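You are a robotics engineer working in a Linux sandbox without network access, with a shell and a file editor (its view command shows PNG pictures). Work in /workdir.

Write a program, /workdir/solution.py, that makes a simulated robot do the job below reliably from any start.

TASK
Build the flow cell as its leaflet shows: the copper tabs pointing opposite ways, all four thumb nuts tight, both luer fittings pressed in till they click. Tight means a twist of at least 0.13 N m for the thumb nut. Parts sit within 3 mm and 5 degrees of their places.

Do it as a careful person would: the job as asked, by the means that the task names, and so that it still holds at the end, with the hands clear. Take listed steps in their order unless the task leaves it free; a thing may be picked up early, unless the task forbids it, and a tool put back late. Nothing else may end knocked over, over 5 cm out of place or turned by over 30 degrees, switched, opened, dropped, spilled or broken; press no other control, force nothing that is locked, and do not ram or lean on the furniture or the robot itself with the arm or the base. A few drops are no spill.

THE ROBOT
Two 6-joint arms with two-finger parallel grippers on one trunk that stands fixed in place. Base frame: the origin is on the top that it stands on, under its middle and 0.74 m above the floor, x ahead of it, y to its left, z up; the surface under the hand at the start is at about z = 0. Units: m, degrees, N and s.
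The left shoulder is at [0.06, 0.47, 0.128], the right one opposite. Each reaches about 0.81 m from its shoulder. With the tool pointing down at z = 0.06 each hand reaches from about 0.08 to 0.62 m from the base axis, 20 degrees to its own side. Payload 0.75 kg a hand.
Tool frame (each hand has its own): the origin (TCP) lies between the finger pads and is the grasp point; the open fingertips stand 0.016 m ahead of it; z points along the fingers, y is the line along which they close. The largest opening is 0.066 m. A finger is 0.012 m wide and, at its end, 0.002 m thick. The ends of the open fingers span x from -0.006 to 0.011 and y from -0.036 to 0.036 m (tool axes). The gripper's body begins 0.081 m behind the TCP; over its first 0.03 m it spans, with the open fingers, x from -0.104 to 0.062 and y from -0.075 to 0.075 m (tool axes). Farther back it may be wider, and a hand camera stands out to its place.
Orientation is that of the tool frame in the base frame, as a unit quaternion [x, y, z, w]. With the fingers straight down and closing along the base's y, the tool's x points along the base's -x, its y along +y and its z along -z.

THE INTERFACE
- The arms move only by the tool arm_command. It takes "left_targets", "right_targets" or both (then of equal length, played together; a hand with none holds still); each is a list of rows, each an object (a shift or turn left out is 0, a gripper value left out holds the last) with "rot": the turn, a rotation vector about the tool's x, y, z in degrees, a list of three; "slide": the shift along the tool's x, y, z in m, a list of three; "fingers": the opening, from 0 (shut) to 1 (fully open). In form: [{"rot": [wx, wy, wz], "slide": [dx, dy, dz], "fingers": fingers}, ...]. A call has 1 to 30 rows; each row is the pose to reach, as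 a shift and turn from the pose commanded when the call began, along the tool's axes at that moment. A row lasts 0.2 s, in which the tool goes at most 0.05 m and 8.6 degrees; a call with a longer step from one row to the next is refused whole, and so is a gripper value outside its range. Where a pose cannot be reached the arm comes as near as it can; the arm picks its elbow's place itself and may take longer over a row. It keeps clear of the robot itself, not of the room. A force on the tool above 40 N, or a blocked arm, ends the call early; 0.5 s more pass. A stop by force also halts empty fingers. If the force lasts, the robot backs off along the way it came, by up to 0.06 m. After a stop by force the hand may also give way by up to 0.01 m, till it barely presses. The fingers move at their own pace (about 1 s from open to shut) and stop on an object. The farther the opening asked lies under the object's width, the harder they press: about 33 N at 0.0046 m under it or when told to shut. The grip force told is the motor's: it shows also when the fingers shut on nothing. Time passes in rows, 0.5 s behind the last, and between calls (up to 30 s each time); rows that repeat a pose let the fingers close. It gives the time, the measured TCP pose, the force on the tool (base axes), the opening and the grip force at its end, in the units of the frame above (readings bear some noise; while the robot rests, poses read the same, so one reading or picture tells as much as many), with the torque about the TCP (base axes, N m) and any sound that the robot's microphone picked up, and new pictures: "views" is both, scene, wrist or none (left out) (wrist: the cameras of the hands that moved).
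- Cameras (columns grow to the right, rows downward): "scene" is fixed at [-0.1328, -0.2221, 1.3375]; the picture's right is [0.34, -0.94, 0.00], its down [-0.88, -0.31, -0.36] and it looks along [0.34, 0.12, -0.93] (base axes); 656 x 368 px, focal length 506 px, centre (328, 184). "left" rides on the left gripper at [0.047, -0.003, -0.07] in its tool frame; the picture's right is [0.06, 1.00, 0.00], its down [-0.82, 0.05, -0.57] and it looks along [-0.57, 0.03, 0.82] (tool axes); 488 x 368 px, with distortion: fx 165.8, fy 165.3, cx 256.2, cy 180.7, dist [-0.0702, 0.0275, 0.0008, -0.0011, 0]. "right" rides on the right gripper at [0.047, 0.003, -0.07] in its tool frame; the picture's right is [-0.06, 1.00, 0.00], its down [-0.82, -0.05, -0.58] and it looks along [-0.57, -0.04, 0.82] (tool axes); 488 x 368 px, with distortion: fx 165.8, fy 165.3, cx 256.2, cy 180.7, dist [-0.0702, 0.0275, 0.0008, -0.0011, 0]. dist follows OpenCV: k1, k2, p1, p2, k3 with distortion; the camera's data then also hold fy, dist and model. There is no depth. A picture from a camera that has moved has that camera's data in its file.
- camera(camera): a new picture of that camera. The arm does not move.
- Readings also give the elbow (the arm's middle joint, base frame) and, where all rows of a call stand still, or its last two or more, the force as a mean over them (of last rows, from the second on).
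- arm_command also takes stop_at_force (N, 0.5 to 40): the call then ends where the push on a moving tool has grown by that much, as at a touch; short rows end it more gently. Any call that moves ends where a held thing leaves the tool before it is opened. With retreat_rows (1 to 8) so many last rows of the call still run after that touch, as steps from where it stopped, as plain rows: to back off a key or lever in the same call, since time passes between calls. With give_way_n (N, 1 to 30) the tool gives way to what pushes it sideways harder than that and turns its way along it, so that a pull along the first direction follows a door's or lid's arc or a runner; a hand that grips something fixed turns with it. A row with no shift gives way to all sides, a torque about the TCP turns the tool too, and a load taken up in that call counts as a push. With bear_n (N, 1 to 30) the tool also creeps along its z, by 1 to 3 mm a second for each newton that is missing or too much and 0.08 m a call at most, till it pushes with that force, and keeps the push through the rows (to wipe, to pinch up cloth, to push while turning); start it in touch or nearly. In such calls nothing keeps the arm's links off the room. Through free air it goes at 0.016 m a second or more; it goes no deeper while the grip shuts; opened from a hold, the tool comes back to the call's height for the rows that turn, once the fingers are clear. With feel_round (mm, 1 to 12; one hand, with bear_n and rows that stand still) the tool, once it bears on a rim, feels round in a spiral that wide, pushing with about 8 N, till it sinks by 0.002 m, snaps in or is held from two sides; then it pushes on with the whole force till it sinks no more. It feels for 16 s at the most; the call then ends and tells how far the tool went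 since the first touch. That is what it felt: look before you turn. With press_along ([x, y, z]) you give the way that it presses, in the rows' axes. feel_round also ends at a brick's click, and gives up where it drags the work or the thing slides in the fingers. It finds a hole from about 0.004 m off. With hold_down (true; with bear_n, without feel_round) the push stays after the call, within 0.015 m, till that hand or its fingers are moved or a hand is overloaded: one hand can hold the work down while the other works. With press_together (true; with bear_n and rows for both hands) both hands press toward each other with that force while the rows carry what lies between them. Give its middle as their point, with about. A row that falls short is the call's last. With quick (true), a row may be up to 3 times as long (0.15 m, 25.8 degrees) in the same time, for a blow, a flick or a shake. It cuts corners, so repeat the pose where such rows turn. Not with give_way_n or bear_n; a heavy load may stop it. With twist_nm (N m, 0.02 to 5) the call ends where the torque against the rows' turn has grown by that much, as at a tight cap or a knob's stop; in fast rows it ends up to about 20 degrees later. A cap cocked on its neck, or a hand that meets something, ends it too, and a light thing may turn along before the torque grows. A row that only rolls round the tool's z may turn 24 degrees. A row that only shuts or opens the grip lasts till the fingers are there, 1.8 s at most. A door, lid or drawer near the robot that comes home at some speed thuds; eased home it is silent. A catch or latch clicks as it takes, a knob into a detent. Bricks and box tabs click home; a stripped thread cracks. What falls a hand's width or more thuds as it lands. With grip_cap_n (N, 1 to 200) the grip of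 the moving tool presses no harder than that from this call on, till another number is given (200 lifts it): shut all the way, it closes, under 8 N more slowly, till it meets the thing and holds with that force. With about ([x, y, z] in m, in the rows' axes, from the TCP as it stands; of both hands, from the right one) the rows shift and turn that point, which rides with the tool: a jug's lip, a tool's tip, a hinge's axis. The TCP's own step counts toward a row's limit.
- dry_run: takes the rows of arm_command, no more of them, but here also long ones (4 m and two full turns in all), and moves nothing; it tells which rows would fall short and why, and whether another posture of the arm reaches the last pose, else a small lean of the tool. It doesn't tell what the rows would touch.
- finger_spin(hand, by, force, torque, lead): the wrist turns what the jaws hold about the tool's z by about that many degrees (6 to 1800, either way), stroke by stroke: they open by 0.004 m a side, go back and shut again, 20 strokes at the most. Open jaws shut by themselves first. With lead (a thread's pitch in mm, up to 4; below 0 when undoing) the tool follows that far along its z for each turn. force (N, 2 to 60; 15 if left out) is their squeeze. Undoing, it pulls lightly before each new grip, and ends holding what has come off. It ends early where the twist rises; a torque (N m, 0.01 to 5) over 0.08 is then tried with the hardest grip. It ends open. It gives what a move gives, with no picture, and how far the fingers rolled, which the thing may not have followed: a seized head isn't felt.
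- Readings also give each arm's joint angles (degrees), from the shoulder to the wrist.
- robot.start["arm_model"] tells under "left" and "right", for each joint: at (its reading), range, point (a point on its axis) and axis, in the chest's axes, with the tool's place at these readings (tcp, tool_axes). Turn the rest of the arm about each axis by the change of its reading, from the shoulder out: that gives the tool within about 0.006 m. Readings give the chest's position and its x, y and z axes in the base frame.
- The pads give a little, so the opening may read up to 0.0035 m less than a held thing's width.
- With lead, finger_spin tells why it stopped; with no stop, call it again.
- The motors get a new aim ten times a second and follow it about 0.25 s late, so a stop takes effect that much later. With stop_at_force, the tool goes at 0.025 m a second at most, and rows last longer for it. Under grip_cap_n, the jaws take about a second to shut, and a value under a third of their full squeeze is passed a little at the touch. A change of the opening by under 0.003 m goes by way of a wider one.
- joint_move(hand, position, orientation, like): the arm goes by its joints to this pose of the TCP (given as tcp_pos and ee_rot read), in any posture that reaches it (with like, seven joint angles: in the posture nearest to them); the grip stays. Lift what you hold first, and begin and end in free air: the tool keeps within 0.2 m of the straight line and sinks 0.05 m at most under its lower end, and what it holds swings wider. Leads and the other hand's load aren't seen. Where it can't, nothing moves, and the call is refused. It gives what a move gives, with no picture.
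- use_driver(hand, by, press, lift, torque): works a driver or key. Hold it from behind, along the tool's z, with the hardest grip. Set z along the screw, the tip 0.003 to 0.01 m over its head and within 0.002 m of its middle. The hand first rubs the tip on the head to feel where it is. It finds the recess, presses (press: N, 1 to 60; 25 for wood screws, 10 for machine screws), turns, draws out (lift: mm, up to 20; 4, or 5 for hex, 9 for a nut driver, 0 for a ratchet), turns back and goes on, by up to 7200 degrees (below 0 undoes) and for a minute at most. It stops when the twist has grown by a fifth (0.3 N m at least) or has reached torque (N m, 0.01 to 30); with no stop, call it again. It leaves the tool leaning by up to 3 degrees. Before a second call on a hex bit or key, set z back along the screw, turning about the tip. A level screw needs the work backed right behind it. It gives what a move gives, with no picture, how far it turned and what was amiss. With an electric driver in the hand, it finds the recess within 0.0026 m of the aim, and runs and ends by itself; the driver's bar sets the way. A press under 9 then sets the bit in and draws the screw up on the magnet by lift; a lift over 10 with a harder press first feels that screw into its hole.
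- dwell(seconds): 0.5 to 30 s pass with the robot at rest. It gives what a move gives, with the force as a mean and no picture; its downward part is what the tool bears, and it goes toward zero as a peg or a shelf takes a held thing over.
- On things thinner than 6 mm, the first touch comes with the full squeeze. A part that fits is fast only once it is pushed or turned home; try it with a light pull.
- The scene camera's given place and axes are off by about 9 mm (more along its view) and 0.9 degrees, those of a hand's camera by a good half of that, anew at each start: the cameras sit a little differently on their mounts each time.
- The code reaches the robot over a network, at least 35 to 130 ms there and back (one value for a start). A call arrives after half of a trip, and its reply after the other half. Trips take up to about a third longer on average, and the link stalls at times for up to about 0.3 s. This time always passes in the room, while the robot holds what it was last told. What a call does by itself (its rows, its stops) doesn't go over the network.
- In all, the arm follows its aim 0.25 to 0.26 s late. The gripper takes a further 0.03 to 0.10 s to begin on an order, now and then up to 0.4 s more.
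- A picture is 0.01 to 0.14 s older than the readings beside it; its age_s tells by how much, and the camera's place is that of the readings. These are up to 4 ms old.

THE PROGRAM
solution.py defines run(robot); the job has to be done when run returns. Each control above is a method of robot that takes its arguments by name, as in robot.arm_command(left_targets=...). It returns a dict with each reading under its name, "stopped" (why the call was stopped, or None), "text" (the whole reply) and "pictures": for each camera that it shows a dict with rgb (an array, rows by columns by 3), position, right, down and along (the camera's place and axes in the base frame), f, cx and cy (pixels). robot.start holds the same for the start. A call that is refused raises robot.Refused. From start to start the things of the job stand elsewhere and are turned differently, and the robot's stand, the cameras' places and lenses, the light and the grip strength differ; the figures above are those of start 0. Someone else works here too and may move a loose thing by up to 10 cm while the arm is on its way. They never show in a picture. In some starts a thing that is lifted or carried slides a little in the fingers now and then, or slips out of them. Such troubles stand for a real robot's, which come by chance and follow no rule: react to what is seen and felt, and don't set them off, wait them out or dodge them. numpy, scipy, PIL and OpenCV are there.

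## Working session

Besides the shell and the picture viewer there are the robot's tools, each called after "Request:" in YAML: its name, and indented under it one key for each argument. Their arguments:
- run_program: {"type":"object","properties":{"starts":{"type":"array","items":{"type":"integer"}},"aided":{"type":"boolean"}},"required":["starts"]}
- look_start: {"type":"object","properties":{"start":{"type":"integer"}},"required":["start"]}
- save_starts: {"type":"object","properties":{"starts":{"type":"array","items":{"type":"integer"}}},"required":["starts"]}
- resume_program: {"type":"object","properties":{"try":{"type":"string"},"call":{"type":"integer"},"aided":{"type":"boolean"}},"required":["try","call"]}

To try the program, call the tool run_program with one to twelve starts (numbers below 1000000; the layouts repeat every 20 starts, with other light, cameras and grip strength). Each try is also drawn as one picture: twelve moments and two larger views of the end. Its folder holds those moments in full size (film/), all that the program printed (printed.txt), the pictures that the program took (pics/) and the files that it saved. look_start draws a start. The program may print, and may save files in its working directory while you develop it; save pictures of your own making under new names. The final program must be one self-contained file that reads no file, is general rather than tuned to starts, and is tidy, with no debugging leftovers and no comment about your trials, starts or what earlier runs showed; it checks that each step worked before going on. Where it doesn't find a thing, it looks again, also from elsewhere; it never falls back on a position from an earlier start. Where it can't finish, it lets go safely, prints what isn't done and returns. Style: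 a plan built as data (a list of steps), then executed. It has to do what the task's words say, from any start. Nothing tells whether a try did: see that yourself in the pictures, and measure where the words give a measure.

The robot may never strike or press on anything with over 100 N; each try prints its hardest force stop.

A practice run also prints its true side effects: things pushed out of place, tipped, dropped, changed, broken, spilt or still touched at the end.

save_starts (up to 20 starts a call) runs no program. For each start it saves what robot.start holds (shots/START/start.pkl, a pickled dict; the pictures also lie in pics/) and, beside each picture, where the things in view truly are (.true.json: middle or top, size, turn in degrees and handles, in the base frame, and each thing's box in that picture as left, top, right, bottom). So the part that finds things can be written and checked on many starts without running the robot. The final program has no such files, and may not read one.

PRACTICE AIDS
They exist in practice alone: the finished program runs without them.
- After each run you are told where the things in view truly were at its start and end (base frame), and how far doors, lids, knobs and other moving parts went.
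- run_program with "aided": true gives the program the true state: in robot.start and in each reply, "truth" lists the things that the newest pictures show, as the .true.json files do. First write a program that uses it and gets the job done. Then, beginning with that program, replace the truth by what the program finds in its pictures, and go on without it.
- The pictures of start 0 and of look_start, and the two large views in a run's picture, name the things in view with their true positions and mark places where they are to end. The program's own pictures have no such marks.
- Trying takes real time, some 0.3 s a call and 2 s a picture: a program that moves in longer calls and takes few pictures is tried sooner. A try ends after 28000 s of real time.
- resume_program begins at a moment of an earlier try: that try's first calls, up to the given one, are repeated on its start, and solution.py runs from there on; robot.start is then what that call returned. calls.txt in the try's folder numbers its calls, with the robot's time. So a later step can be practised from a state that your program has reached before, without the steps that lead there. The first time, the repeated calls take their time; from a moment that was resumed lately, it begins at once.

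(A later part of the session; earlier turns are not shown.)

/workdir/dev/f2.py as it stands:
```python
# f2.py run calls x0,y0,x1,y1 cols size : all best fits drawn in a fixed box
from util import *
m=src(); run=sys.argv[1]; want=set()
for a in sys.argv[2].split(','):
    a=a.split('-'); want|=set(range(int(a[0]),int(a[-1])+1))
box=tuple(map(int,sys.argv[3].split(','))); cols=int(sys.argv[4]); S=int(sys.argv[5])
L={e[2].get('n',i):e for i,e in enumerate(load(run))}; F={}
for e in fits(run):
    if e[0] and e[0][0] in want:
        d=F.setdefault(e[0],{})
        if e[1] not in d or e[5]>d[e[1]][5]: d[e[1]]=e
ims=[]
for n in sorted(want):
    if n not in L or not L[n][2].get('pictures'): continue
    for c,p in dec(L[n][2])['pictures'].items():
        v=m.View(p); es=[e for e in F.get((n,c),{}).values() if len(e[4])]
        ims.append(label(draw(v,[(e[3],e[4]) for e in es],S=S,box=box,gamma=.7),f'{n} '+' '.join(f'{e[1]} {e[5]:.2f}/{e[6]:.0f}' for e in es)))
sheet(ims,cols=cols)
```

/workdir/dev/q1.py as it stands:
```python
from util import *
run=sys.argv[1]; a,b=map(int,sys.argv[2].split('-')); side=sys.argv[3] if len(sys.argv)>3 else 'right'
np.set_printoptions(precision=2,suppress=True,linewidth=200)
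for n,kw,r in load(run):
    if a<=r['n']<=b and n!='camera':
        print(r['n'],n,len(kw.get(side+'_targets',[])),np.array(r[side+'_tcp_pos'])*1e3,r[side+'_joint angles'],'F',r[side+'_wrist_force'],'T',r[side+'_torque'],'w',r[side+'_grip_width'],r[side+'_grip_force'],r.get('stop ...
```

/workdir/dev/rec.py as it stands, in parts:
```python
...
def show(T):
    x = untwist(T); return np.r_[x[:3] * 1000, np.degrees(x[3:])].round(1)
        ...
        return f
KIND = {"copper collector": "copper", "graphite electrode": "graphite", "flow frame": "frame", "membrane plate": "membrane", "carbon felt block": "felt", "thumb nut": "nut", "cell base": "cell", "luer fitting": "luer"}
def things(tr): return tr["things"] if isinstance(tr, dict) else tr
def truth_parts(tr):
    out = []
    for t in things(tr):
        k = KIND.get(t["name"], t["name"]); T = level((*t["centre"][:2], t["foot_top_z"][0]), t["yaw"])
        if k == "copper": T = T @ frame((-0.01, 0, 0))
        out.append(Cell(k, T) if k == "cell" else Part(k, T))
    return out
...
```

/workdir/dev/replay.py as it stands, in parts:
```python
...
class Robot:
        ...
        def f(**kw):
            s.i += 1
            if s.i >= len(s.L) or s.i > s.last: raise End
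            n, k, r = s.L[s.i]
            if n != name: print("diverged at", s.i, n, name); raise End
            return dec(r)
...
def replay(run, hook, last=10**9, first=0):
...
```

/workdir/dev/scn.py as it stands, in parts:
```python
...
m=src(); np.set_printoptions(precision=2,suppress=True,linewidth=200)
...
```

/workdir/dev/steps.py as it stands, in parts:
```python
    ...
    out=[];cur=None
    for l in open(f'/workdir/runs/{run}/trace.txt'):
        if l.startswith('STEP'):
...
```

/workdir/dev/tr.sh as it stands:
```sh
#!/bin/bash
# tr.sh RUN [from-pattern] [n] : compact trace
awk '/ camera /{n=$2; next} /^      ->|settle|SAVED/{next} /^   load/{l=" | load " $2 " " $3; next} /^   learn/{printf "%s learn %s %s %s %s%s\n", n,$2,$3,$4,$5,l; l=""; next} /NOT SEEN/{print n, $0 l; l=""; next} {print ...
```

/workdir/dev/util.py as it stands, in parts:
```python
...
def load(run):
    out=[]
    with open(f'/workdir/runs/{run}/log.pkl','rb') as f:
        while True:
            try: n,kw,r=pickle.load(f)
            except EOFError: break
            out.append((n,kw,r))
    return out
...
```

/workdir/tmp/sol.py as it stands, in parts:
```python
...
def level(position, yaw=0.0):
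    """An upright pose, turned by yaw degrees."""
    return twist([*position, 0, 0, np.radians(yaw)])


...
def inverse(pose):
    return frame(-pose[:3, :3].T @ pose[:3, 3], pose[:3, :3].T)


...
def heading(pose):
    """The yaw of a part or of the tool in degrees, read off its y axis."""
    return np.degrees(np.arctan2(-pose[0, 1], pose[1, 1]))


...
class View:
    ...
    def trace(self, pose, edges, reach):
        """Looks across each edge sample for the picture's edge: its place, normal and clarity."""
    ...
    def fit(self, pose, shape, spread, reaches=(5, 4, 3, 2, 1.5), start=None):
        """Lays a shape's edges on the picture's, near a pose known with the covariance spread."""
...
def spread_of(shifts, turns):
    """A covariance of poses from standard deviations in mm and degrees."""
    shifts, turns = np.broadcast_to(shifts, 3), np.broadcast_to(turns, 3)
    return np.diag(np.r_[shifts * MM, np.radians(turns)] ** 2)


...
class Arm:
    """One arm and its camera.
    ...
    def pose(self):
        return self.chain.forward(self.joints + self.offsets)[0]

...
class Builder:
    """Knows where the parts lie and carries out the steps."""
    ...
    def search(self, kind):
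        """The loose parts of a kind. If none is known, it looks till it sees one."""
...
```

View /workdir/tmp/a.png

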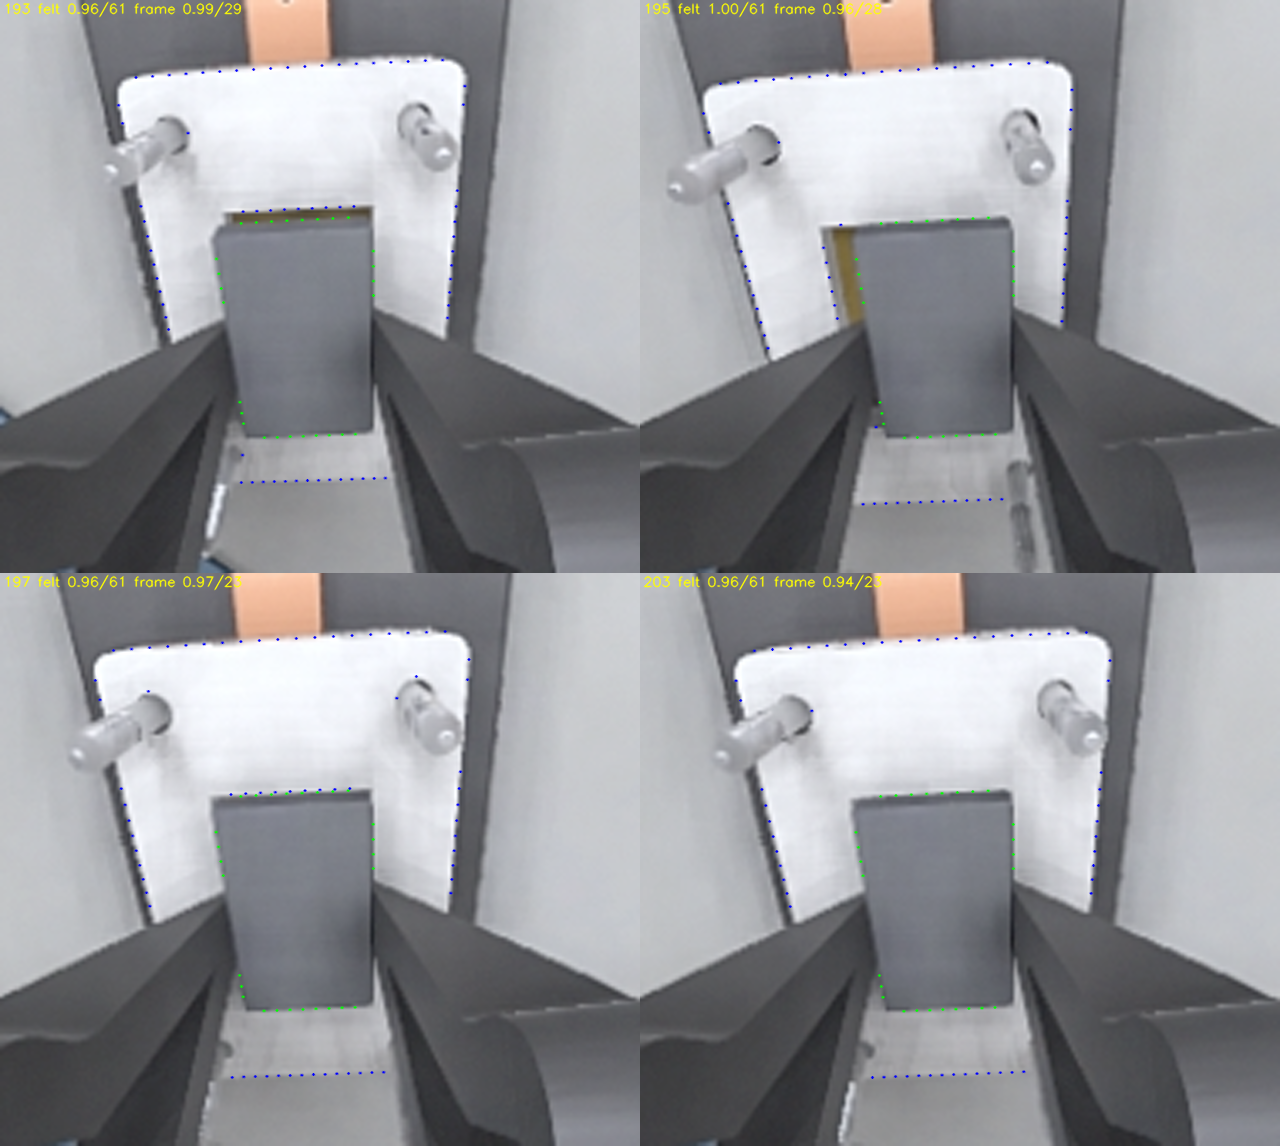

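```bash
cd /workdir/dev && cat > r2.py <<'E'
from replay import *
run=sys.argv[1]
import re
t=open(f'/workdir/runs/{run}/trace.txt').read(); first=int(re.search(r'STEP inlay felt attempt 0 call (\d+)',t)[1])
def hook(m):
    g=m.Builder.measure
    def measure(s,arm,target,place):
        miss=g(s,arm,target,place)
        tr={x['name']:x for x in m.things(s.robot.truth)}; f=tr.get('carbon felt block')
        fr=[x for x in m.things(s.robot.truth) if x['name']=='flow frame']; fr=max(fr,key=lambda x:x['centre'][2])
        P=m.inverse(target.pose)@arm.pose; felt=P@arm.hold
        tip=(P@(m.PAD,0,m.FINGERTIP,1))[2]*1e3-8
        d=m.level((0,0,0),-m.heading(target.pose))[:2,:2]@(np.array(f['centre'][:2])-fr['centre'][:2]) if f else None
        print(m.R.i,'felt over rim',(felt[:3,3]*1e3-(0,0,8)).round(1),'tip over rim',round(tip,1),'F',arm.push,'true',f and (d*1e3,f['foot_top_z'],f['tilt']),fr['foot_top_z'])
        return miss
    m.Builder.measure=measure
    def stop(*a): raise End
    m.Builder.tuck_in=stop
replay(run,hook,first+int(sys.argv[2]),first)
E
for s in 55 47 49 56 52 43; do echo == $s; python3 r2.py 025_start$s 36; done
```

```text
== 55
193 felt over rim [-0.1 -0.4  5.4] tip over rim 8.2 F 1.9 true (array([-1.4,  0.2]), [0.058, 0.066], 1) [0.043, 0.051]
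195 felt over rim [ 0.1  6.  -1.9] tip over rim 0.8 F 9.6 true (array([-1.4,  6.6]), [0.05, 0.059], 1) [0.042, 0.051]
197 felt over rim [ 0.4  0.6 -2.5] tip over rim 0.2 F 7.2 true (array([-2. ,  0.9]), [0.05, 0.058], 1) [0.042, 0.051]
199 felt over rim [ 0.5  0.5 -2.7] tip over rim -0.1 F 8.1 true (array([-1.4,  0.2]), [0.049, 0.058], 1) [0.042, 0.05]
201 felt over rim [ 0.2  0.7 -2.4] tip over rim 0.2 F 10.0 true (array([-1.2,  1.6]), [0.05, 0.058], 1) [0.042, 0.051]
203 felt over rim [ 0.3  0.5 -2.4] tip over rim 0.2 F 9.2 true (array([-1.4,  0.2]), [0.05, 0.058], 1) [0.042, 0.051]
206 felt over rim [-0.6  0.1 -2.6] tip over rim -0.1 F 11.5 true (array([-2.8,  0.3]), [0.049, 0.058], 1) [0.042, 0.05]
== 47
204 felt over rim [-0.  -0.4  5.9] tip over rim 6.6 F 2.4 true (array([-1.2, -0.7]), [0.058, 0.065], 0) [0.043, 0.051]
206 felt over rim [ 0.1  4.8 -1.3] tip over rim -0.8 F 10.4 true (array([-0.8,  4.4]), [0.051, 0.058], 0) [0.042, 0.05]
208 felt over rim [-0.4 -0.6 -0.9] tip over rim -0.4 F 13.4 true (array([-1.2, -0.7]), [0.051, 0.058], 0) [0.042, 0.05]
210 felt over rim [-0.4  0.2 -0. ] tip over rim -0.5 F 13.0 true (array([0., 0.]), [0.051, 0.058], 0) [0.042, 0.05]
212 felt over rim [-0.6 -0.7  1.2] tip over rim -0.2 F 15.4 true (array([ 1.7, -1.5]), [0.051, 0.059], 1) [0.042, 0.05]
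214 felt over rim [ 3.7 -0.8 -0. ] tip over rim 0.4 F 16.0 true (array([ 2.9, -0.8]), [0.05, 0.061], 4) [0.042, 0.05]
216 felt over rim [-1.4 -0.9  0.5] tip over rim 0.7 F 17.1 true (array([-2.5, -1.4]), [0.05, 0.061], 5) [0.042, 0.05]
218 felt over rim [ 0.8 -1.   0.2] tip over rim 0.5 F 16.5 true (array([-1.2, -0.7]), [0.05, 0.061], 4) [0.042, 0.05]
== 49
348 felt over rim [ 0.3 -1.1  6.1] tip over rim 10.0 F 2.7 true (array([-0., -1.]), [0.058, 0.066], 1) [0.043, 0.051]
350 felt over rim [ 0.2  4.9 -1.7] tip over rim 2.3 F 8.6 true (array([-0.8,  5. ]), [0.05, 0.058], 1) [0.042, 0.051]
353 felt over rim [ 0.4  0.1 -4.9] tip over rim -1.0 F 11.0 true (array([-1.,  0.]), [0.047, 0.055], 1) [0.042, 0.05]
== 56
188 felt over rim [-0.2 -0.2  7.2] tip over rim 10.3 F 2.7 true (array([-1.1, -0.9]), [0.059, 0.067], 1) [0.043, 0.051]
190 felt over rim [-0.3  4.6 -1.2] tip over rim 1.7 F 8.2 true (array([-1.7,  4.1]), [0.05, 0.058], 0) [0.042, 0.051]
192 felt over rim [-1.4  0.3 -1.4] tip over rim 1.4 F 9.3 true (array([-2. ,  0.2]), [0.05, 0.058], 0) [0.042, 0.051]
195 felt over rim [ 0.1 -0.6 -3.2] tip over rim -0.5 F 11.2 true (array([0., 0.]), [0.048, 0.056], 0) [0.042, 0.05]
== 52
287 felt over rim [-0.6 -1.2  8. ] tip over rim 12.2 F 1.7 true (array([-1.9, -1.2]), [0.059, 0.068], 3) [0.043, 0.051]
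291 felt over rim [0.1 0.7 6.4] tip over rim 10.7 F 2.0 true (array([-1. , -0.1]), [0.058, 0.067], 2) [0.043, 0.051]
293 felt over rim [ 0.2  4.4 -1.2] tip over rim 3.0 F 9.9 true (array([-0.3,  4. ]), [0.05, 0.059], 2) [0.042, 0.051]
295 felt over rim [ 0.7  0.3 -4.9] tip over rim -0.2 F 1.9 true (array([-1. , -0.1]), [0.047, 0.055], 2) [0.042, 0.05]
== 43
212 felt over rim [-0.2 -0.   7. ] tip over rim 7.5 F 2.7 true (array([0., 0.]), [0.059, 0.066], 1) [0.043, 0.051]
214 felt over rim [-0.8 -5.5 -1.8] tip over rim -1.2 F 9.9 true (array([ 0.6, -5.1]), [0.05, 0.058], 1) [0.042, 0.05]
216 felt over rim [-0.7  0.7 -1.6] tip over rim -1.1 F 9.7 true (array([0., 0.]), [0.05, 0.058], 1) [0.042, 0.05]
218 felt over rim [ 0.3 -0.3 -1.4] tip over rim -0.9 F 12.2 true (array([ 1.3, -0.6]), [0.05, 0.058], 1) [0.042, 0.05]
220 felt over rim [ 0.4 -0.2 -1.1] tip over rim -0.8 F 11.6 true (array([ 1.3, -0.6]), [0.05, 0.058], 1) [0.042, 0.05]
222 felt over rim [ 0.4 -0.6 -1.1] tip over rim -0.9 F 11.4 true (array([ 1.3, -0.6]), [0.05, 0.058], 1) [0.042, 0.05]
224 felt over rim [ 0.3  0.8 -0.9] tip over rim -0.9 F 12.9 true (array([1. , 0.3]), [0.05, 0.058], 1) [0.042, 0.05]
```

```bash
cd /workdir/dev && cat > r3.py <<'E'
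from replay import *
run=sys.argv[1]
import re
t=open(f'/workdir/runs/{run}/trace.txt').read(); first=int(re.search(r'STEP inlay felt attempt 0 call (\d+)',t)[1])
def hook(m):
    g=m.Arm.study_load
    def sl(s,view):
        a=m.inverse(s.hold)@(m.PAD,0,m.FINGERTIP,1); g(s,view); b=m.inverse(s.hold)@(m.PAD,0,m.FINGERTIP,1)
        f=view.fit(m.inverse(s.mount)@s.hold,s.load.outline,m.spread_of(3,2)); c=m.inverse(s.mount@f.pose)@(m.PAD,0,m.FINGERTIP,1)
        print(m.R.i,'tip in felt',(a[:3]*1e3).round(1),'->',(b[:3]*1e3).round(1),'free',(c[:3]*1e3).round(1),round(f.support,2))
    m.Arm.study_load=sl
    c=m.Builder.close_on
    def close(s,arm,kind):
        p=arm.pose; r=c(s,arm,kind); print('close moved',m.show(m.inverse(p)@arm.pose),arm.push,'tip z',(arm.pose@(m.PAD,0,m.FINGERTIP,1))[2]*1e3); return r
    m.Builder.close_on=close
    def stop(*a): raise End
    m.Builder.dip=stop
replay(run,hook,first+60,first)
E
for s in 55 47 49 56 52 43 41 59; do echo == $s; python3 r3.py 025_start$s; done
```

```text
== 55
close moved [ 0.7 -0.1  0.5 -0.1  0.2 -0.2] 3.8 tip z 18.38607551172219
182 tip in felt [-0.2 -0.   3.3] -> [0.1 0.1 3.3] free [0.7 0.2 2.1] 1.0
185 tip in felt [0.1 0.1 3.3] -> [0.2 0.2 3.2] free [0.8 0.2 1.8] 1.0
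187 tip in felt [0.2 0.2 3.2] -> [0.3 0.  3.1] free [1.4 0.2 0.7] 1.0
189 tip in felt [0.3 0.  3.1] -> [0.3 0.1 2.9] free [1.2 0.  1.7] 1.0
193 tip in felt [0.3 0.1 2.9] -> [0.4 0.  2.8] free [ 1.3 -0.2  1.4] 1.0
== 47
close moved [0.5 0.6 2.1 0.2 0.1 0.2] 2.2 tip z 16.11054367161196
194 tip in felt [-1.2  0.   1.6] -> [-1.1 -0.1  1.2] free [-0.5 -0.1  0.2] 1.0
196 tip in felt [-1.1 -0.1  1.2] -> [-1.  -0.1  1. ] free [-1.  -0.1  1. ] 0.0
198 tip in felt [-1.  -0.1  1. ] -> [-1.  -0.1  0.9] free [-1.  -0.1  0.9] 0.0
200 tip in felt [-1.  -0.1  0.9] -> [-0.8 -0.1  0.8] free [-0.8 -0.1  0.8] 0.0
204 tip in felt [-0.8 -0.1  0.8] -> [-0.8 -0.1  0.7] free [-0.2 -0.  -0.1] 0.95
== 49
close moved [-0.3  0.2  0.9 -0.  -0.2  0.2] 2.9 tip z 19.12047954864107
339 tip in felt [-0.4  0.   4.3] -> [-0.7  0.   4.1] free [-0.7  0.   4.1] 0.0
341 tip in felt [-0.7  0.   4.1] -> [-0.7  0.1  4.1] free [-0.3  0.2  3.3] 1.0
343 tip in felt [-0.7  0.1  4.1] -> [-0.7 -0.   4.1] free [0.7 0.1 1.8] 1.0
345 tip in felt [-0.7 -0.   4.1] -> [-0.7  0.   4. ] free [-0.4  0.1  3.6] 1.0
348 tip in felt [-0.7  0.   4. ] -> [-0.7  0.1  4. ] free [-0.1  0.1  3.2] 1.0
== 56
close moved [0.1 0.1 0.3 0.  0.  0. ] 1.9 tip z 18.903088005333213
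178 tip in felt [0.8 0.  4.1] -> [0.8 0.  3.9] free [ 1.6 -0.1  2.8] 1.0
180 tip in felt [0.8 0.  3.9] -> [ 1.1 -0.   3.7] free [ 1.6 -0.1  2.7] 0.9
182 tip in felt [ 1.1 -0.   3.7] -> [ 1.3 -0.2  3.5] free [ 1.3 -0.2  3.5] 0.0
184 tip in felt [ 1.3 -0.2  3.5] -> [ 1.5 -0.1  3.2] free [ 1.7 -0.   2.8] 1.0
188 tip in felt [ 1.5 -0.1  3.2] -> [ 1.5 -0.1  3. ] free [ 1.8 -0.1  2.6] 0.9
== 52
close moved [ 0.1  0.3  1.9  0.2 -0.  -0.1] 6.7 tip z 18.069639591924233
279 tip in felt [-0.5 -0.   3.7] -> [-0.8  0.2  3.7] free [-0.8  0.2  3.7] 0.0
281 tip in felt [-0.8  0.2  3.7] -> [-1.   0.1  3.8] free [-1.   0.1  3.8] 0.0
283 tip in felt [-1.   0.1  3.8] -> [-1.1  0.1  4. ] free [-1.1  0.1  4. ] 0.0
285 tip in felt [-1.1  0.1  4. ] -> [-1.1  0.2  4.1] free [-1.1  0.2  4.1] 0.0
287 tip in felt [-1.1  0.2  4.1] -> [-1.   0.3  4.2] free [-1.   0.3  4.2] 0.0
291 tip in felt [-1.   0.3  4.2] -> [-1.1  0.3  4.2] free [-1.1  0.3  4.2] 0.0
== 43
close moved [-0.1  0.2  0.4 -0.2 -0.  -0.2] 0.4 tip z 16.657500926815167
200 tip in felt [ 0.3 -0.   2. ] -> [0.9 0.1 0.7] free [0.9 0.1 0.7] 1.0
203 tip in felt [0.9 0.1 0.7] -> [0.9 0.  0.7] free [0.9 0.  0.7] 0.0
205 tip in felt [0.9 0.  0.7] -> [0.9 0.  0.6] free [0.9 0.  0.6] 0.0
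207 tip in felt [0.9 0.  0.6] -> [0.9 0.1 0.6] free [1.  0.1 0.4] 1.0
212 tip in felt [0.9 0.1 0.6] -> [0.9 0.1 0.5] free [1.2 0.1 0.2] 1.0
== 41
close moved [ 0.3 -0.   0.4 -0.1  0.2 -0.1] 2.7 tip z 17.60056613075023
181 tip in felt [0.3 0.  2.8] -> [0.5 0.1 2.4] free [0.5 0.1 2.4] 0.0
183 tip in felt [0.5 0.1 2.4] -> [0.6 0.1 2.3] free [0.6 0.1 2.3] 0.0
185 tip in felt [0.6 0.1 2.3] -> [0.6 0.2 2.2] free [0.6 0.2 2.2] 0.0
187 tip in felt [0.6 0.2 2.2] -> [0.6 0.2 2.1] free [0.6 0.2 2.1] 0.0
190 tip in felt [0.6 0.2 2.1] -> [0.4 0.1 2.2] free [0.4 0.1 2.2] 0.0
== 59
close moved [ 0.2  0.4  0.5 -0.  -0.  -0. ] 4.1 tip z 17.61279804857626
209 tip in felt [ 0.5 -0.   2.9] -> [ 0.6 -0.2  2.7] free [ 0.7 -0.2  2.4] 1.0
211 tip in felt [ 0.6 -0.2  2.7] -> [ 0.7 -0.2  2.6] free [ 0.7 -0.2  2.6] 0.0
213 tip in felt [ 0.7 -0.2  2.6] -> [ 0.7 -0.2  2.6] free [ 0.7 -0.2  2.6] 0.0
215 tip in felt [ 0.7 -0.2  2.6] -> [ 0.8 -0.2  2.5] free [ 0.8 -0.2  2.5] 0.0
220 tip in felt [ 0.8 -0.2  2.5] -> [ 0.8 -0.2  2.4] free [ 0.7 -0.3  2.2] 1.0
```

```bash
cd /workdir && grep -B6 -A4 "DROP" runs/02[2-5]*/trace.txt | grep -v "settle\|SAVED\|      ->\|camera\|learn" | cut -c6-330
```

```text
025_start41/trace.txt-   at grip [-0.4  0.8  0.6 -0.3  0.3  0.1] 3.3
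025_start41/trace.txt-   width 0.0578 32.8
025_start41/trace.txt-   # 577 arm_command stopped in row 7 (left hand): the held thing left the tool; the commanded pose is now the measured one
025_start41/trace.txt:   DROP end plate from [314.5 180.4  14.9  71.2   0. ] at [ 313.9  184.2   69.3 -109.   152.2] None stopped in row 7 (left hand): the held thing left the tool; the commanded pose is now the measured one
025_start41/trace.txt-TROUBLE stack end plate the end plate slipped out of the fingers
025_start41/trace.txt-      truth: [('cell', [239, -125, 41], -89.0, 0), ('end plate', [313, 181, 20], -109.0, 0), ('nut', [395, -177, 8], 164.0, 0), ('nut', [465, -164, 8], 155.0, 0), ('nut', [319, -175, 8], 44.0, 0), ('nut', [365, -112, 8], 125.0, 0), ('luer', [484, -65, 15], 59.0, 0), ('luer', [283, -506, 15], -169.0, 0)

025_start43/trace.txt-   at grip [ 0.1  0.   0.8  0.1 -0.1 -0.2] 2.7
025_start43/trace.txt-   width 0.0111 33.0
025_start43/trace.txt-   # 826 arm_command stopped in row 4 (right hand): the held thing left the tool; the commanded pose is now the measured one
025_start43/trace.txt:   DROP luer from [ 433.  -262.5   -0.2    0.     0.1] at [ 436.2 -262.2   37.9   30.7  179.2] None stopped in row 4 (right hand): the held thing left the tool; the commanded pose is now the measured one
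025_start43/trace.txt-TROUBLE press_in 1 the luer slipped out of the fingers
025_start43/trace.txt-      truth: [('cell', [281, -37, 41], -17.0, 0), ('luer', [433, -254, 6], -59.0, 90), ('plate rest', [273, -275, 9], -71.0, 0), ('new roller', [265, 440, 22], -90.0, 0), ('roller holder', [265, 440, 11], -90.0, 0)]

025_start57/trace.txt-   at grip [-0.6 -1.  -0.1  0.1  0.1 -0.2] 3.3
025_start57/trace.txt-   width 0.057 32.9
025_start57/trace.txt:   DROP graphite from [ 251.1 -417.4   15.    95.3    0. ] at [ 250.2 -413.7   67.2   95.4  179.4] None None
025_start57/trace.txt-TROUBLE stack graphite the graphite slipped out of the fingers
025_start57/trace.txt-      truth: [('cell', [200, -224, 41], -159.0, 0), ('graphite', [252, -419, 18], -85.0, 0), ('gasket', [275, -33, 16], -100.0, 0), ('frame', [186, -17, 19], -100.0, 0), ('membrane', [264, -543, 16], -85.0, 0), ('frame', [343, -411, 19], -85.0, 0), ('gasket', [385, 74, 16], -100.0, 0), ('graphite', [36
```

```bash
cd /workdir && grep -h "^   load" runs/025*/trace.txt | wc -l; for r in runs/025*; do awk -v r=$r '/^STEP/{s=$2" "$3} / camera /{n=$2} /^   load/{l=$0; gsub(/[\[\]]/," ",l); split(l,a," "); if (a[4]^2+a[6]^2>4 || a[8]^2>6) print r,s,n,$0}' $r/trace.txt; done | cut -c6-140 | head -50
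```

```text
1318
025_start41 stack gasket 82    load 0.92 0.93 [-0.2 -0.3 -5.9 -1.9 -0.7 -0.5]
025_start41 inlay felt 194    load 1.0 0.68 [-1.3  0.1  1.1  0.8 -2.8  0.7]
025_start41 inlay felt 196    load 1.0 0.68 [ 1.5 -0.2 -1.  -0.5  4.9 -0.7]
025_start41 inlay felt 204    load 1.0 0.68 [-0.1 -0.1 -0.2 -0.   3.3 -0. ]
025_start41 inlay felt 268    load 0.93 0.66 [ 0.7  0.   0.1 -0.7  2.8 -0.6]
025_start41 inlay felt 316    load 0.97 0.66 [ 0.9 -0.4 -0.3  0.5  3.7 -0. ]
025_start41 stack gasket 452    load 0.85 0.91 [ 0.1  0.3 -3.   2.2  0.1 -0.1]
025_start41 stack graphite 527    load 0.9 0.91 [ 0.3  0.1 -8.4 -0.1 -2.6 -0.5]
025_start43 inlay felt 288    load 0.93 0.68 [-0.4  0.1  0.1  0.1 -2.5 -0.2]
025_start43 press_in 0 772    load 0.85 0.45 [ 0.8  0.7 -2.2  0.9  0.5 -0. ]
025_start43 press_in 0 778    load 0.76 0.5 [ 0.6  1.1 -2.5  0.9  2.2  0. ]
025_start43 press_in 1 885    load 0.54 0.53 [ 2.6  1.7  5.7 -2.5 -8.3  0. ]
025_start43 press_in 1 887    load 0.44 0.87 [ -8.2  -1.1  -0.8   2.8 -11.2  -0. ]
025_start43 press_in 1 889    load 0.47 0.87 [ -7.2  -0.8  -1.2   1.9 -10.7  -0. ]
025_start43 press_in 1 892    load 0.54 0.82 [-5.6  0.2 -6.5  1.4 -7.9  0. ]
025_start43 press_in 1 894    load 0.61 0.77 [ -3.    0.6  -8.4  -0.  -11.9   0. ]
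025_start43 press_in 1 897    load 0.67 0.87 [  4.9   0.   -5.3   1.1 -11.1   0. ]
025_start43 press_in 1 900    load 0.67 0.88 [ 1.3 -1.1  2.  -0.4 -4.3  0. ]
025_start47 inlay felt 212    load 0.92 0.61 [-1.2  0.1  0.9  0.3 -3.4  0.4]
025_start47 inlay felt 214    load 0.98 0.64 [ 2.8 -0.1 -1.9  0.2  9.1 -0.2]
025_start47 inlay felt 226    load 0.96 0.61 [-1.3  0.1  0.5 -0.2 -3.4 -0.3]
025_start47 inlay felt 284    load 0.98 0.66 [ 2.  -0.1 -1.1 -0.1  6.6 -0.2]
025_start47 inlay felt 314    load 0.96 0.64 [-0.9  0.2  0.4  0.1 -3.2  0.2]
025_start47 inlay felt 318    load 0.96 0.64 [ 1.5 -0.1 -0.8 -0.1  5.4 -0.1]
025_start47 inlay felt 377    load 1.0 0.64 [-1.4 -0.2  1.3 -0.  -4.1 -0.6]
025_start47 inlay felt 381    load 0.9 0.64 [ 1.9  0.3 -1.8  0.1  5.6  0.4]
025_start47 inlay felt 391    load 0.97 0.68 [-0.6 -0.1  0.4  0.4 -2.8  0.4]
025_start47 inlay felt 397    load 0.91 0.66 [ 2.7 -0.1 -2.  -0.   8.3  0.2]
025_start52 press_in 1 1013    load 0.93 0.43 [-1.8 -0.1  1.5 -0.3  2.3  0. ]
025_start55 inlay felt 235    load 0.96 0.57 [-2.3 -0.2  4.2 -0.1  4.3  0.1]
025_start55 inlay felt 237    load 1.0 0.61 [-0.5  0.7 -0.8  0.  -6.2  0. ]
025_start55 inlay felt 239    load 0.96 0.64 [-1.1  0.   0.9  0.1 -8.4  0.2]
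025_start55 inlay felt 298    load 1.0 0.61 [-1.5  0.1  1.2  0.6 -3.6  0.1]
025_start55 inlay felt 302    load 0.93 0.64 [-0.7  0.   0.3  0.6 -5.1 -0. ]
025_start55 inlay felt 304    load 1.0 0.64 [ 1.   0.2 -0.8  0.7  5.3  0.8]
025_start55 inlay felt 320    load 0.97 0.66 [-2.3  1.4  4.5 -1.   5.  -1. ]
025_start55 inlay felt 322    load 0.96 0.61 [ 3.9 -1.3 -4.6  0.4  0.8  0.1]
025_start55 inlay felt 331    load 0.95 0.59 [-0.6 -0.1 -0.1  0.2 -3.5  0.1]
025_start55 inlay felt 333    load 1.0 0.61 [ 0.1 -0.1  1.2 -0.1  5.5  0.2]
025_start55 inlay felt 379    load 1.0 0.61 [-1.3  0.2  1.6  1.1 -0.2  0.3]
025_start57 stack gasket 90    load 0.92 0.93 [ 0.   0.  -6.  -0.3 -0.2 -0.5]
025_start59 inlay felt 233    load 1.0 0.64 [ 1.5 -0.2 -0.9 -0.1  6.2 -0.4]
025_start59 press_in 0 887    load 0.93 0.46 [-0.2 -0.2  3.2 -0.4 -1.4  0. ]
```

```bash
cd /workdir && grep -E -A22 "STEP stack copper" runs/025_start41/trace.txt | grep -v "settle\|camera" | cut -c1-210; grep -B3 -A4 "CHECK copper" runs/025_start41/trace.txt | cut -c1-150
```

```text
STEP stack copper attempt 0 call 14
   candidate copper 0.77 [ 367.  -400.    15.   -88.4    0. ]
   candidate copper 0.77 [241.  212.   15.   69.5   0. ]
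CHOICE copper right 0.18 tilt 0 [ 367.  -400.    15.   -88.4    0. ] call 16
   spot copper [ 367.  -400.    15.   -88.4    0. ] [(np.float32(0.7), array([ 352. , -407.5,  -88.7]))]
   learn copper 1.0 1.0 innov [-0.6 -0.7 -1.8 -0.1 -0.2 -0.7] offs [-0.4  0.3 -0.3 -1.5  0.5 -1.2] sd [0.1 0.1 0.4]
      -> [ 352.5 -406.3   14.7  -89.2    0. ]
CHOICE copper right 0.18 tilt 0 [ 352.5 -406.3   14.7  -89.2    0. ] call 18
   learn copper 1.0 0.89 innov [-1.3 -0.7  0.1  0.5 -0.1  0. ] offs [-0.6  0.3 -0.2 -1.3  0.9 -0. ] sd [0.1 0.1 0.2]
      -> [ 349.6 -404.9   14.7  -90.6    0.1]
   at grip [-1.   0.2 -1.   0.1 -0.3 -0.2] 2.0
   width 0.0574 32.6
   load 0.98 0.78 [ 0.   0.1 -0.1  0.1  0.1  0.1]
   load 0.97 0.78 [ 0.1  0.  -0.1 -0.2  0.2  0.1]
   learn cell 0.9 0.71 innov [-0.1  0.8  0.9  0.1 -0.4 -1.3] offs [-0.5  0.4 -0.2 -1.4  1.   0.2] sd [0.2 0.7 1. ]
      -> [ 243.5 -128.9    0.1   90.3    0.2]
--
STEP stack copper attempt 0 call 538
CHOICE copper left 0.79 tilt 28 [241.  212.   15.   69.5   0. ] call 538
   spot copper [241.  212.   15.   69.5   0. ] [(np.float32(0.67), array([ 228.5,  209.5, -109.6]))]
   learn copper 0.84 1.0 innov [-0.8  0.1 -0.8 -0.1  0.2  0.5] offs [-1.5 -0.1 -0.   2.4  1.6  1.3] sd [0.2 0.1 0.4]
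      -> [ 229.1  209.5   14.9 -109.     0.1]
CHOICE copper left 0.9 tilt 28 [ 229.1  209.5   14.9 -109.     0.1] call 542
   learn copper 0.94 0.88 innov [ 0.5 -1.   0.2 -0.  -0.1 -0.2] offs [-1.6  0.  -0.1  2.4  1.6  1.4] sd [0.1 0.1 0.2]
      -> [ 228.7  209.7   15.  -109.1    0.1]
   at grip [ 1.6 -2.3 -1.8  0.4  0.  -0.3] 2.4
   width 0.0573 32.9
   load 0.83 0.88 [ 0.1 -0.2  0.1 -0.2 -0.1  0.3]
   load 0.8 0.88 [ 0.2  0.  -0.2 -0.1 -0.1  0. ]
   NOT SEEN cell 0.7 0.82
   NOT SEEN cell 0.53 0.84
   learn cell 0.69 0.8 innov [-0.8  0.2  0.7 -0.   0.4 -0.7] offs [-1.6  0.  -0.   2.4  1.8  1.5] sd [0.5 0.1 0.4]
      -> [ 243.1 -125.    -0.1   92.1    0.2]
   load 0.82 0.88 [ 0.2 -0.1 -0.   0.1 -0.  -0. ]
SAVED 39 clock 79.2 real 161 cpu 27 {'arm_command': (24, 49), 'camera': (15, 21)}
STEP bed_down copper attempt 0 call 39
   # 40 camera right
   CHECK copper 0.96 0.74 [-0.9  0.6  0.4  0.7  0.3  0.2]
      truth cell base [0.239, -0.125, 0.041] -89.0 0 [0.0, 0.082]
      truth copper collector [0.24, -0.135, 0.025] -89.0 0 [0.024, 0.026]
SAVED 40 clock 79.2 real 165 cpu 27 {'arm_command': (24, 49), 'camera': (16, 23)}
STEP stack graphite attempt 0 call 40
--
SAVED 565 clock 1145.4 real 1782 cpu 214 {'arm_command': (353, 1028), 'camera': (212, 225)}
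STEP bed_down copper attempt 0 call 565
   # 566 camera left
   CHECK copper 0.96 0.64 [ 0.8 -0.7  0.2 -0.  -0.3 -0.1]
      truth cell base [0.239, -0.125, 0.041] -89.0 0 [0.0, 0.082]
      truth copper collector [0.24, -0.135, 0.058] -89.0 0 [0.057, 0.059]
      truth copper collector [0.24, -0.135, 0.025] -89.0 0 [0.024, 0.026]
SAVED 566 clock 1145.4 real 1784 cpu 215 {'arm_command': (353, 1028), 'camera': (213, 225)}
```

```bash
cd /workdir && for s in 50 56; do echo == $s; dev/tr.sh 025_start$s | grep -B32 -A3 "TROUBLE run_down" | cut -c1-150; done; dev/tr.sh 025_start52 | awk '/STEP put_on 0/{p=1} /STEP put_on 1/{p=0} p' | grep -v "spot\|candidate" | cut -c1-150
```

```text
== 50
 width 0.0192 33.5
 # 510 arm_command stopped in row 12 (left hand): the torque grew by the amount asked; the commanded pose is now the measured one
 stroke 7 124 T -0.24 w 0.0192 [ 0.4 0.1 -0.4] [36. 20.8 86.3]
STEP put_on 1 attempt 0 call 512
CHOICE nut right 0.04 tilt 0 [110.3 -91.8 0. -0. 0. ] call 512
 spot nut [110.3 -91.8 0. -0. 0. ] [(np.float32(0.88), array([122.7, -84.9, -0. ])), (np.float32(0.58), array([154.4, 58.1, -0. ]))]
516 learn nut 0.99 1.0 innov
CHOICE nut right 0.04 tilt 0 [123.9 -83.5 -0.2 -0. 0. ] call 516
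518 learn nut 0.97 1.0 innov
 at grip [-0.6 -0. -0.5 -0.1 0.1 0. ] 2.9
 width 0.0196 33.4
527 learn cell 0.97 1.0 innov | load 0.99 0.7
529 learn cell 0.98 0.57 innov | load 0.91 0.7
534 learn cell 0.99 0.51 innov | load 0.92 0.7
 miss [ 0.4 0.5 -0.6 0.3 -0. 0.1] [1.7, 1.2, 2.3]
 dip 0 [0. 0.]
537 learn cell 0.96 0.49 innov | load 0.91 0.7
 miss [ 0.3 0.7 -6.6 0. -0.2 -0.1] [1.6, 0.6, 3.2]
STEP run_down 1 attempt 0 call 539
540 learn cell 0.98 0.71 innov
543 learn cell 0.87 0.72 innov
546 learn cell 0.88 0.71 innov
 straddle right 1 -133 [-0.4 0.3 -0.7] 179.9
 width 0.02 33.0
 stroke 0 135 T 0.09 w 0.02 [-0.2 -0.1 -0.4] [-36.5 -20.9 90.5]
 width 0.0197 32.9
 stroke 1 134 T 0.11 w 0.0197 [ 1.9 -1.1 -0.4] [-38. -21.4 87.7]
 width 0.0195 32.9
 stroke 2 134 T 0.09 w 0.0192 [ 2.4 -1.8 -0.7] [-38.6 -21.4 85.7]
 width 0.0196 33.0
 stroke 3 134 T 0.06 w 0.0195 [ 2.1 -1.4 -0.3] [-38.1 -21.3 85.1]
 width 0.0105 32.7
TROUBLE run_down 1 there is no nut on the rod
 truth: [('cell', [335, -28, 41], -99.0, 0), ('nut', [154, 68, 8], 89.0, 0), ('nut', [534, 253, 8], 9.0, 0), ('luer', [400, -147, 20], -17.0, 0), ('lu
STEP put_on 1 attempt 0 call 567
CHOICE nut right 0.11 tilt 0 [141.7 56.8 0. -0. 0. ] call 567
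== 56
CHOICE nut right 0.55 tilt 20 [414. -53.8 0. -0. 0. ] call 511
 spot nut [414. -53.8 0. -0. 0. ] [(np.float32(0.65), array([434.6, -42.8, -0. ]))]
514 learn nut 0.98 1.0 innov
CHOICE nut right 0.48 tilt 10 [434.4 -41.5 -0.2 -0. 0. ] call 514
517 learn nut 0.97 1.0 innov
 at grip [ 0. -1.6 -1.3 0. -0.1 0.1] 2.0
 width 0.0197 29.0
525 learn cell 0.85 0.91 innov | load 0.95 0.67
527 learn cell 0.99 0.6 innov | load 0.95 0.67
530 learn cell 0.98 0.54 innov | load 0.95 0.69
 miss [-0.1 -0.3 -0.2 0.1 -0. 0.1] [0.1, 1.5, 1.2]
 dip 0 [0. 0.]
533 learn cell 0.97 0.48 innov | load 0.98 0.69
 miss [-0.1 0.7 -6.7 -0.2 -0.3 0.1] [1.8, 0.3, 2.7]
STEP run_down 3 attempt 0 call 535
536 learn cell 0.94 0.74 innov
539 learn cell 0.8 1.0 innov
542 learn cell 0.78 0.99 innov
 straddle right 3 -135 [-1.6 1. -0.2] 179.8
 width 0.0198 28.4
 stroke 0 134 T 0.08 w 0.0198 [ 1.2 -0.8 -0.5] [-36.9 20.3 90.1]
 width 0.0196 28.9
 stroke 1 134 T 0.07 w 0.0196 [ 2.7 -1.2 -0.7] [-37.6 19.8 88. ]
 width 0.0196 29.1
 stroke 2 134 T 0.11 w 0.0195 [ 3.3 -1.6 -0.4] [-38.2 19.9 87.4]
 width 0.0192 29.0
 stroke 3 134 T 0.07 w 0.0192 [ 2.8 -1.6 -0.9] [-38. 20. 86.]
 width 0.0196 29.0
 stroke 4 134 T 0.18 w 0.0196 [ 2.4 -1.4 -0.2] [-37.6 19.8 85.6]
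 width 0.0197 29.0
 stroke 5 134 T 0.09 w 0.0196 [ 3.3 -2. -0. ] [-38.3 20. 85.7]
 width 0.0 21.8
TROUBLE run_down 3 there is no nut on the rod
 truth: [('cell', [302, -39, 41], -87.0, 0), ('luer', [301, -416, 15], -27.0, 0), ('plate rest', [350, -237, 9], -90.0, 0), ('new roller', [265, 440, 
STEP put_on 3 attempt 0 call 571
TROUBLE put_on 3 no nut is to be seen
STEP put_on 0 attempt 0 call 564
CHOICE nut right 0.04 tilt 0 [ 148.3 -190.8 0. -0. 0. ] call 566
568 learn nut 0.97 1.0 innov
CHOICE nut right 0.04 tilt 0 [ 151.4 -202.4 -0.1 0. 0. ] call 568
570 learn nut 0.96 1.0 innov
 at grip [ 0.4 -1.1 -0.5 0. 0.1 -0.3] 3.6
 width 0.0198 32.8
578 learn cell 0.96 1.0 innov | load 0.92 0.7
580 learn cell 0.95 0.93 innov | load 0.82 0.7
583 learn cell 0.9 0.86 innov | load 0.81 0.7
 miss [-0.3 0.2 -0.3 -0. 0.1 -0.1] [0.3, 1.0, 1.7]
 dip 0 [0. 0.]
585 learn cell 0.89 0.79 innov | load 0.84 0.7
 miss [ 0.1 0.5 -6.8 -0.1 0.2 0.2] [0.7, 0.9, 2.4]
STEP run_down 0 attempt 0 call 587
588 learn cell 0.97 0.97 innov
591 learn cell 0.86 0.95 innov
593 learn cell 0.85 0.93 innov
 straddle right 0 -137 [-0.7 0.1 -1.8] 179.7
 width 0.0199 32.9
 stroke 0 134 T 0.07 w 0.0198 [-0.8 0.4 -0.4] [36.2 21.4 91.7]
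 width 0.0198 32.9
 stroke 1 134 T 0.12 w 0.0198 [ 1.7 -1.2 -0.6] [34.4 20.8 89.5]
 width 0.0196 33.1
 stroke 2 134 T 0.12 w 0.0196 [ 1.4 -1.4 -0.4] [34. 21.1 88. ]
 width 0.0195 33.6
 stroke 3 134 T 0.14 w 0.0195 [ 0.8 -0.8 -0.3] [34.5 21.7 87.1]
 width 0.0196 33.2
 stroke 4 134 T 0.13 w 0.0196 [ 1.8 -1.4 -0.4] [33.6 21.6 86.8]
 width 0.0199 33.3
 stroke 5 134 T 0.07 w 0.0199 [ 0.3 -0.2 -0.5] [35.1 22.1 86.3]
 width 0.0196 33.3
 stroke 6 134 T 0.07 w 0.0196 [ 0.8 -0.6 -0.5] [34.4 22.2 86.2]
 width 0.0197 33.3
 stroke 7 134 T 0.17 w 0.0197 [ 0.5 -0.3 -0.3] [34.9 22.2 86. ]
 width 0.02 32.5
 # 628 arm_command stopped in row 4 (right hand): the torque grew by the amount asked; the commanded pose is now the measured one
 stroke 8 -79 T -0.2 w 0.0193 [-0.9 1.6 0.1] [36.7 24.1 86.1]
```

```bash
cd /workdir/dev && python3 q1.py 025_start50 547-566 right | cut -c1-170; python3 q1.py 025_start56 561-569 right | cut -c1-170; python3 f2.py 025_start41 542,545,552 0,0,488,368 3 430
```

```text
547 arm_command 5 [353.4 -64.1  94.4] [52.8, 31.5, 0.0, 69.9, 3.5, 78.9, -132.7] F [1.3, 1.4, 2.5] T [-0.06, -0.01, 0.01] w 0.0326 0.1 None None
548 arm_command 1 [353.7 -64.9  93.5] [52.7, 31.5, 0.0, 70.0, 3.4, 78.9, -132.7] F [4.4, 3.0, 8.3] T [-0.1, 0.1, 0.06] w 0.02 33.0 None None
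549 arm_command 12 [353.5 -65.   93.1] [52.7, 31.5, 0.0, 70.1, 3.5, 78.8, 134.7] F [-0.4, -2.6, 2.8] T [0.1, 0.05, 0.09] w 0.02 33.0 None None
550 arm_command 1 [353.4 -64.9  92.2] [52.7, 31.5, 0.0, 70.3, 3.5, 78.5, 135.2] F [2.1, 1.8, 2.6] T [-0.09, 0.03, 0.12] w 0.0329 0.0 None None
551 arm_command 12 [352.6 -65.4  90.7] [52.8, 31.6, 0.0, 70.4, 3.5, 78.7, -133.9] F [-0.9, -3.1, 0.6] T [0.05, -0.04, -0.05] w 0.0329 0.1 None None
552 arm_command 1 [352.  -65.4  90.7] [52.8, 31.6, 0.0, 70.4, 3.5, 78.8, -134.6] F [-2.4, -3.2, 1.0] T [0.06, -0.07, -0.11] w 0.0197 32.9 None None
553 arm_command 12 [353.9 -66.5  90.3] [52.7, 31.8, 0.0, 70.2, 3.3, 78.9, 134.0] F [0.4, 0.0, 2.3] T [0.04, -0.02, 0.11] w 0.0197 32.4 None None
554 arm_command 1 [354.  -65.5  90.1] [52.7, 31.8, 0.0, 70.2, 3.4, 78.6, 134.4] F [1.9, 1.5, 1.0] T [-0.08, 0.0, 0.08] w 0.0327 0.0 None None
555 arm_command 12 [352.5 -65.2  88.8] [52.8, 31.8, 0.0, 70.4, 3.4, 78.5, -134.2] F [0.0, -1.3, 1.1] T [0.05, -0.06, -0.08] w 0.0327 0.0 None None
556 arm_command 1 [351.4 -65.3  89. ] [52.8, 31.8, 0.0, 70.4, 3.6, 78.8, -134.5] F [-3.6, -5.0, 0.4] T [0.09, -0.03, -0.09] w 0.0195 32.9 None None
557 arm_command 12 [353.8 -67.1  88.3] [52.6, 31.9, 0.0, 70.4, 3.3, 78.8, 134.0] F [1.5, 1.7, 3.7] T [0.08, -0.16, 0.08] w 0.0192 32.9 None None
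558 arm_command 1 [352.9 -66.3  88.5] [52.7, 31.9, 0.0, 70.4, 3.4, 78.8, 134.5] F [-0.8, -1.3, 0.5] T [-0.03, -0.03, 0.08] w 0.0329 0.0 None None
559 arm_command 12 [352.  -65.5  88.1] [52.8, 31.9, 0.0, 70.5, 3.5, 78.7, -134.1] F [0.9, 0.9, 1.2] T [-0.07, 0.01, -0.04] w 0.0329 0.0 None None
560 arm_command 1 [351.7 -65.2  88.1] [52.8, 31.9, 0.0, 70.5, 3.6, 78.6, -134.4] F [1.4, 0.0, 1.0] T [-0.02, 0.04, -0.04] w 0.0196 33.0 None None
561 arm_command 12 [353.8 -66.6  87.7] [52.6, 32.0, 0.0, 70.4, 3.4, 78.7, 133.9] F [2.6, 0.4, 2.2] T [0.09, -0.11, 0.05] w 0.0195 33.1 None None
562 arm_command 1 [353.4 -66.3  87.7] [52.6, 32.0, 0.0, 70.3, 3.5, 78.7, 134.3] F [-0.1, -1.8, -0.1] T [-0.04, -0.05, 0.07] w 0.0325 0.0 None None
563 arm_command 12 [364.6 -73.3  87. ] [51.4, 32.0, 0.0, 70.5, 2.7, 78.2, -133.8] F [6.0, 0.5, -0.2] T [0.0, -0.06, -0.23] w 0.032 0.1 None None
564 arm_command 1 [363.  -67.5  87.1] [51.9, 32.0, 0.0, 70.4, 2.9, 77.2, -134.3] F [7.2, 4.5, 0.0] T [-0.02, 0.02, -0.13] w 0.0105 32.7 None None
565 arm_command 1 [352.6 -65.6  87.5] [52.8, 31.9, 0.0, 70.4, 3.3, 78.6, -134.4] F [1.6, 2.9, 0.8] T [-0.09, 0.07, -0.08] w 0.0326 0.0 None None
566 arm_command 5 [351.5 -65.9 133.9] [52.8, 30.5, 0.0, 64.0, 3.4, 86.8, -134.4] F [1.2, -0.3, -4.0] T [0.06, -0.01, 0.04] w 0.0326 0.1 None None
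561 arm_command 12 [288.3 -83.5  84.7] [59.8, 23.2, 0.0, 85.6, -0.8, 73.6, 134.3] F [1.8, -1.8, -0.3] T [0.22, 0.01, 0.18] w 0.0196 29.2 None None
562 arm_command 1 [284.7 -83.4  84.9] [60.1, 23.1, 0.0, 85.5, -0.6, 74.0, 134.5] F [-0.3, -2.5, -1.0] T [0.01, -0.04, 0.1] w 0.0325 0.0 None None
563 arm_command 12 [284.7 -81.8  84.8] [60.1, 23.1, 0.0, 85.6, -0.5, 73.7, -134.1] F [-0.2, 0.2, -0.1] T [0.05, -0.01, -0.09] w 0.0325 0.0 None None
564 arm_command 1 [284.8 -82.2  84.8] [60.2, 23.1, 0.0, 85.6, -0.7, 73.8, -134.2] F [1.0, -0.3, 0.6] T [0.06, 0.03, -0.02] w 0.0197 29.0 None None
565 arm_command 12 [288.1 -84.2  84.8] [59.7, 23.2, 0.0, 85.5, -0.7, 73.9, 133.9] F [5.0, 2.5, 3.6] T [-0.04, 0.09, 0.09] w 0.0196 28.8 None None
566 arm_command 1 [288.7 -83.3  84.7] [59.7, 23.2, 0.0, 85.5, -0.7, 73.5, 133.9] F [1.8, 3.7, 0.7] T [-0.06, 0.04, -0.03] w 0.0324 0.1 None None
567 arm_command 12 [ 318.8 -113.7   82.9] [55.3, 23.0, 0.0, 86.2, -2.9, 75.1, -133.1] F [9.3, -15.6, 4.6] T [0.15, 0.22, -0.52] w 0.0289 0.1 None None
568 arm_command 1 [302.7 -94.8  83.4] [57.9, 23.0, 0.0, 86.0, -1.8, 73.5, -134.1] F [4.7, -6.1, -1.6] T [0.02, -0.05, -0.07] w 0.0 21.8 None None
569 arm_command 1 [ 307.9 -105.6   83.9] [56.9, 23.0, 0.0, 86.0, -2.7, 75.2, -134.2] F [6.5, -10.0, 6.4] T [-0.38, 0.07, -0.12] w 0.029 0.0 None None
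```

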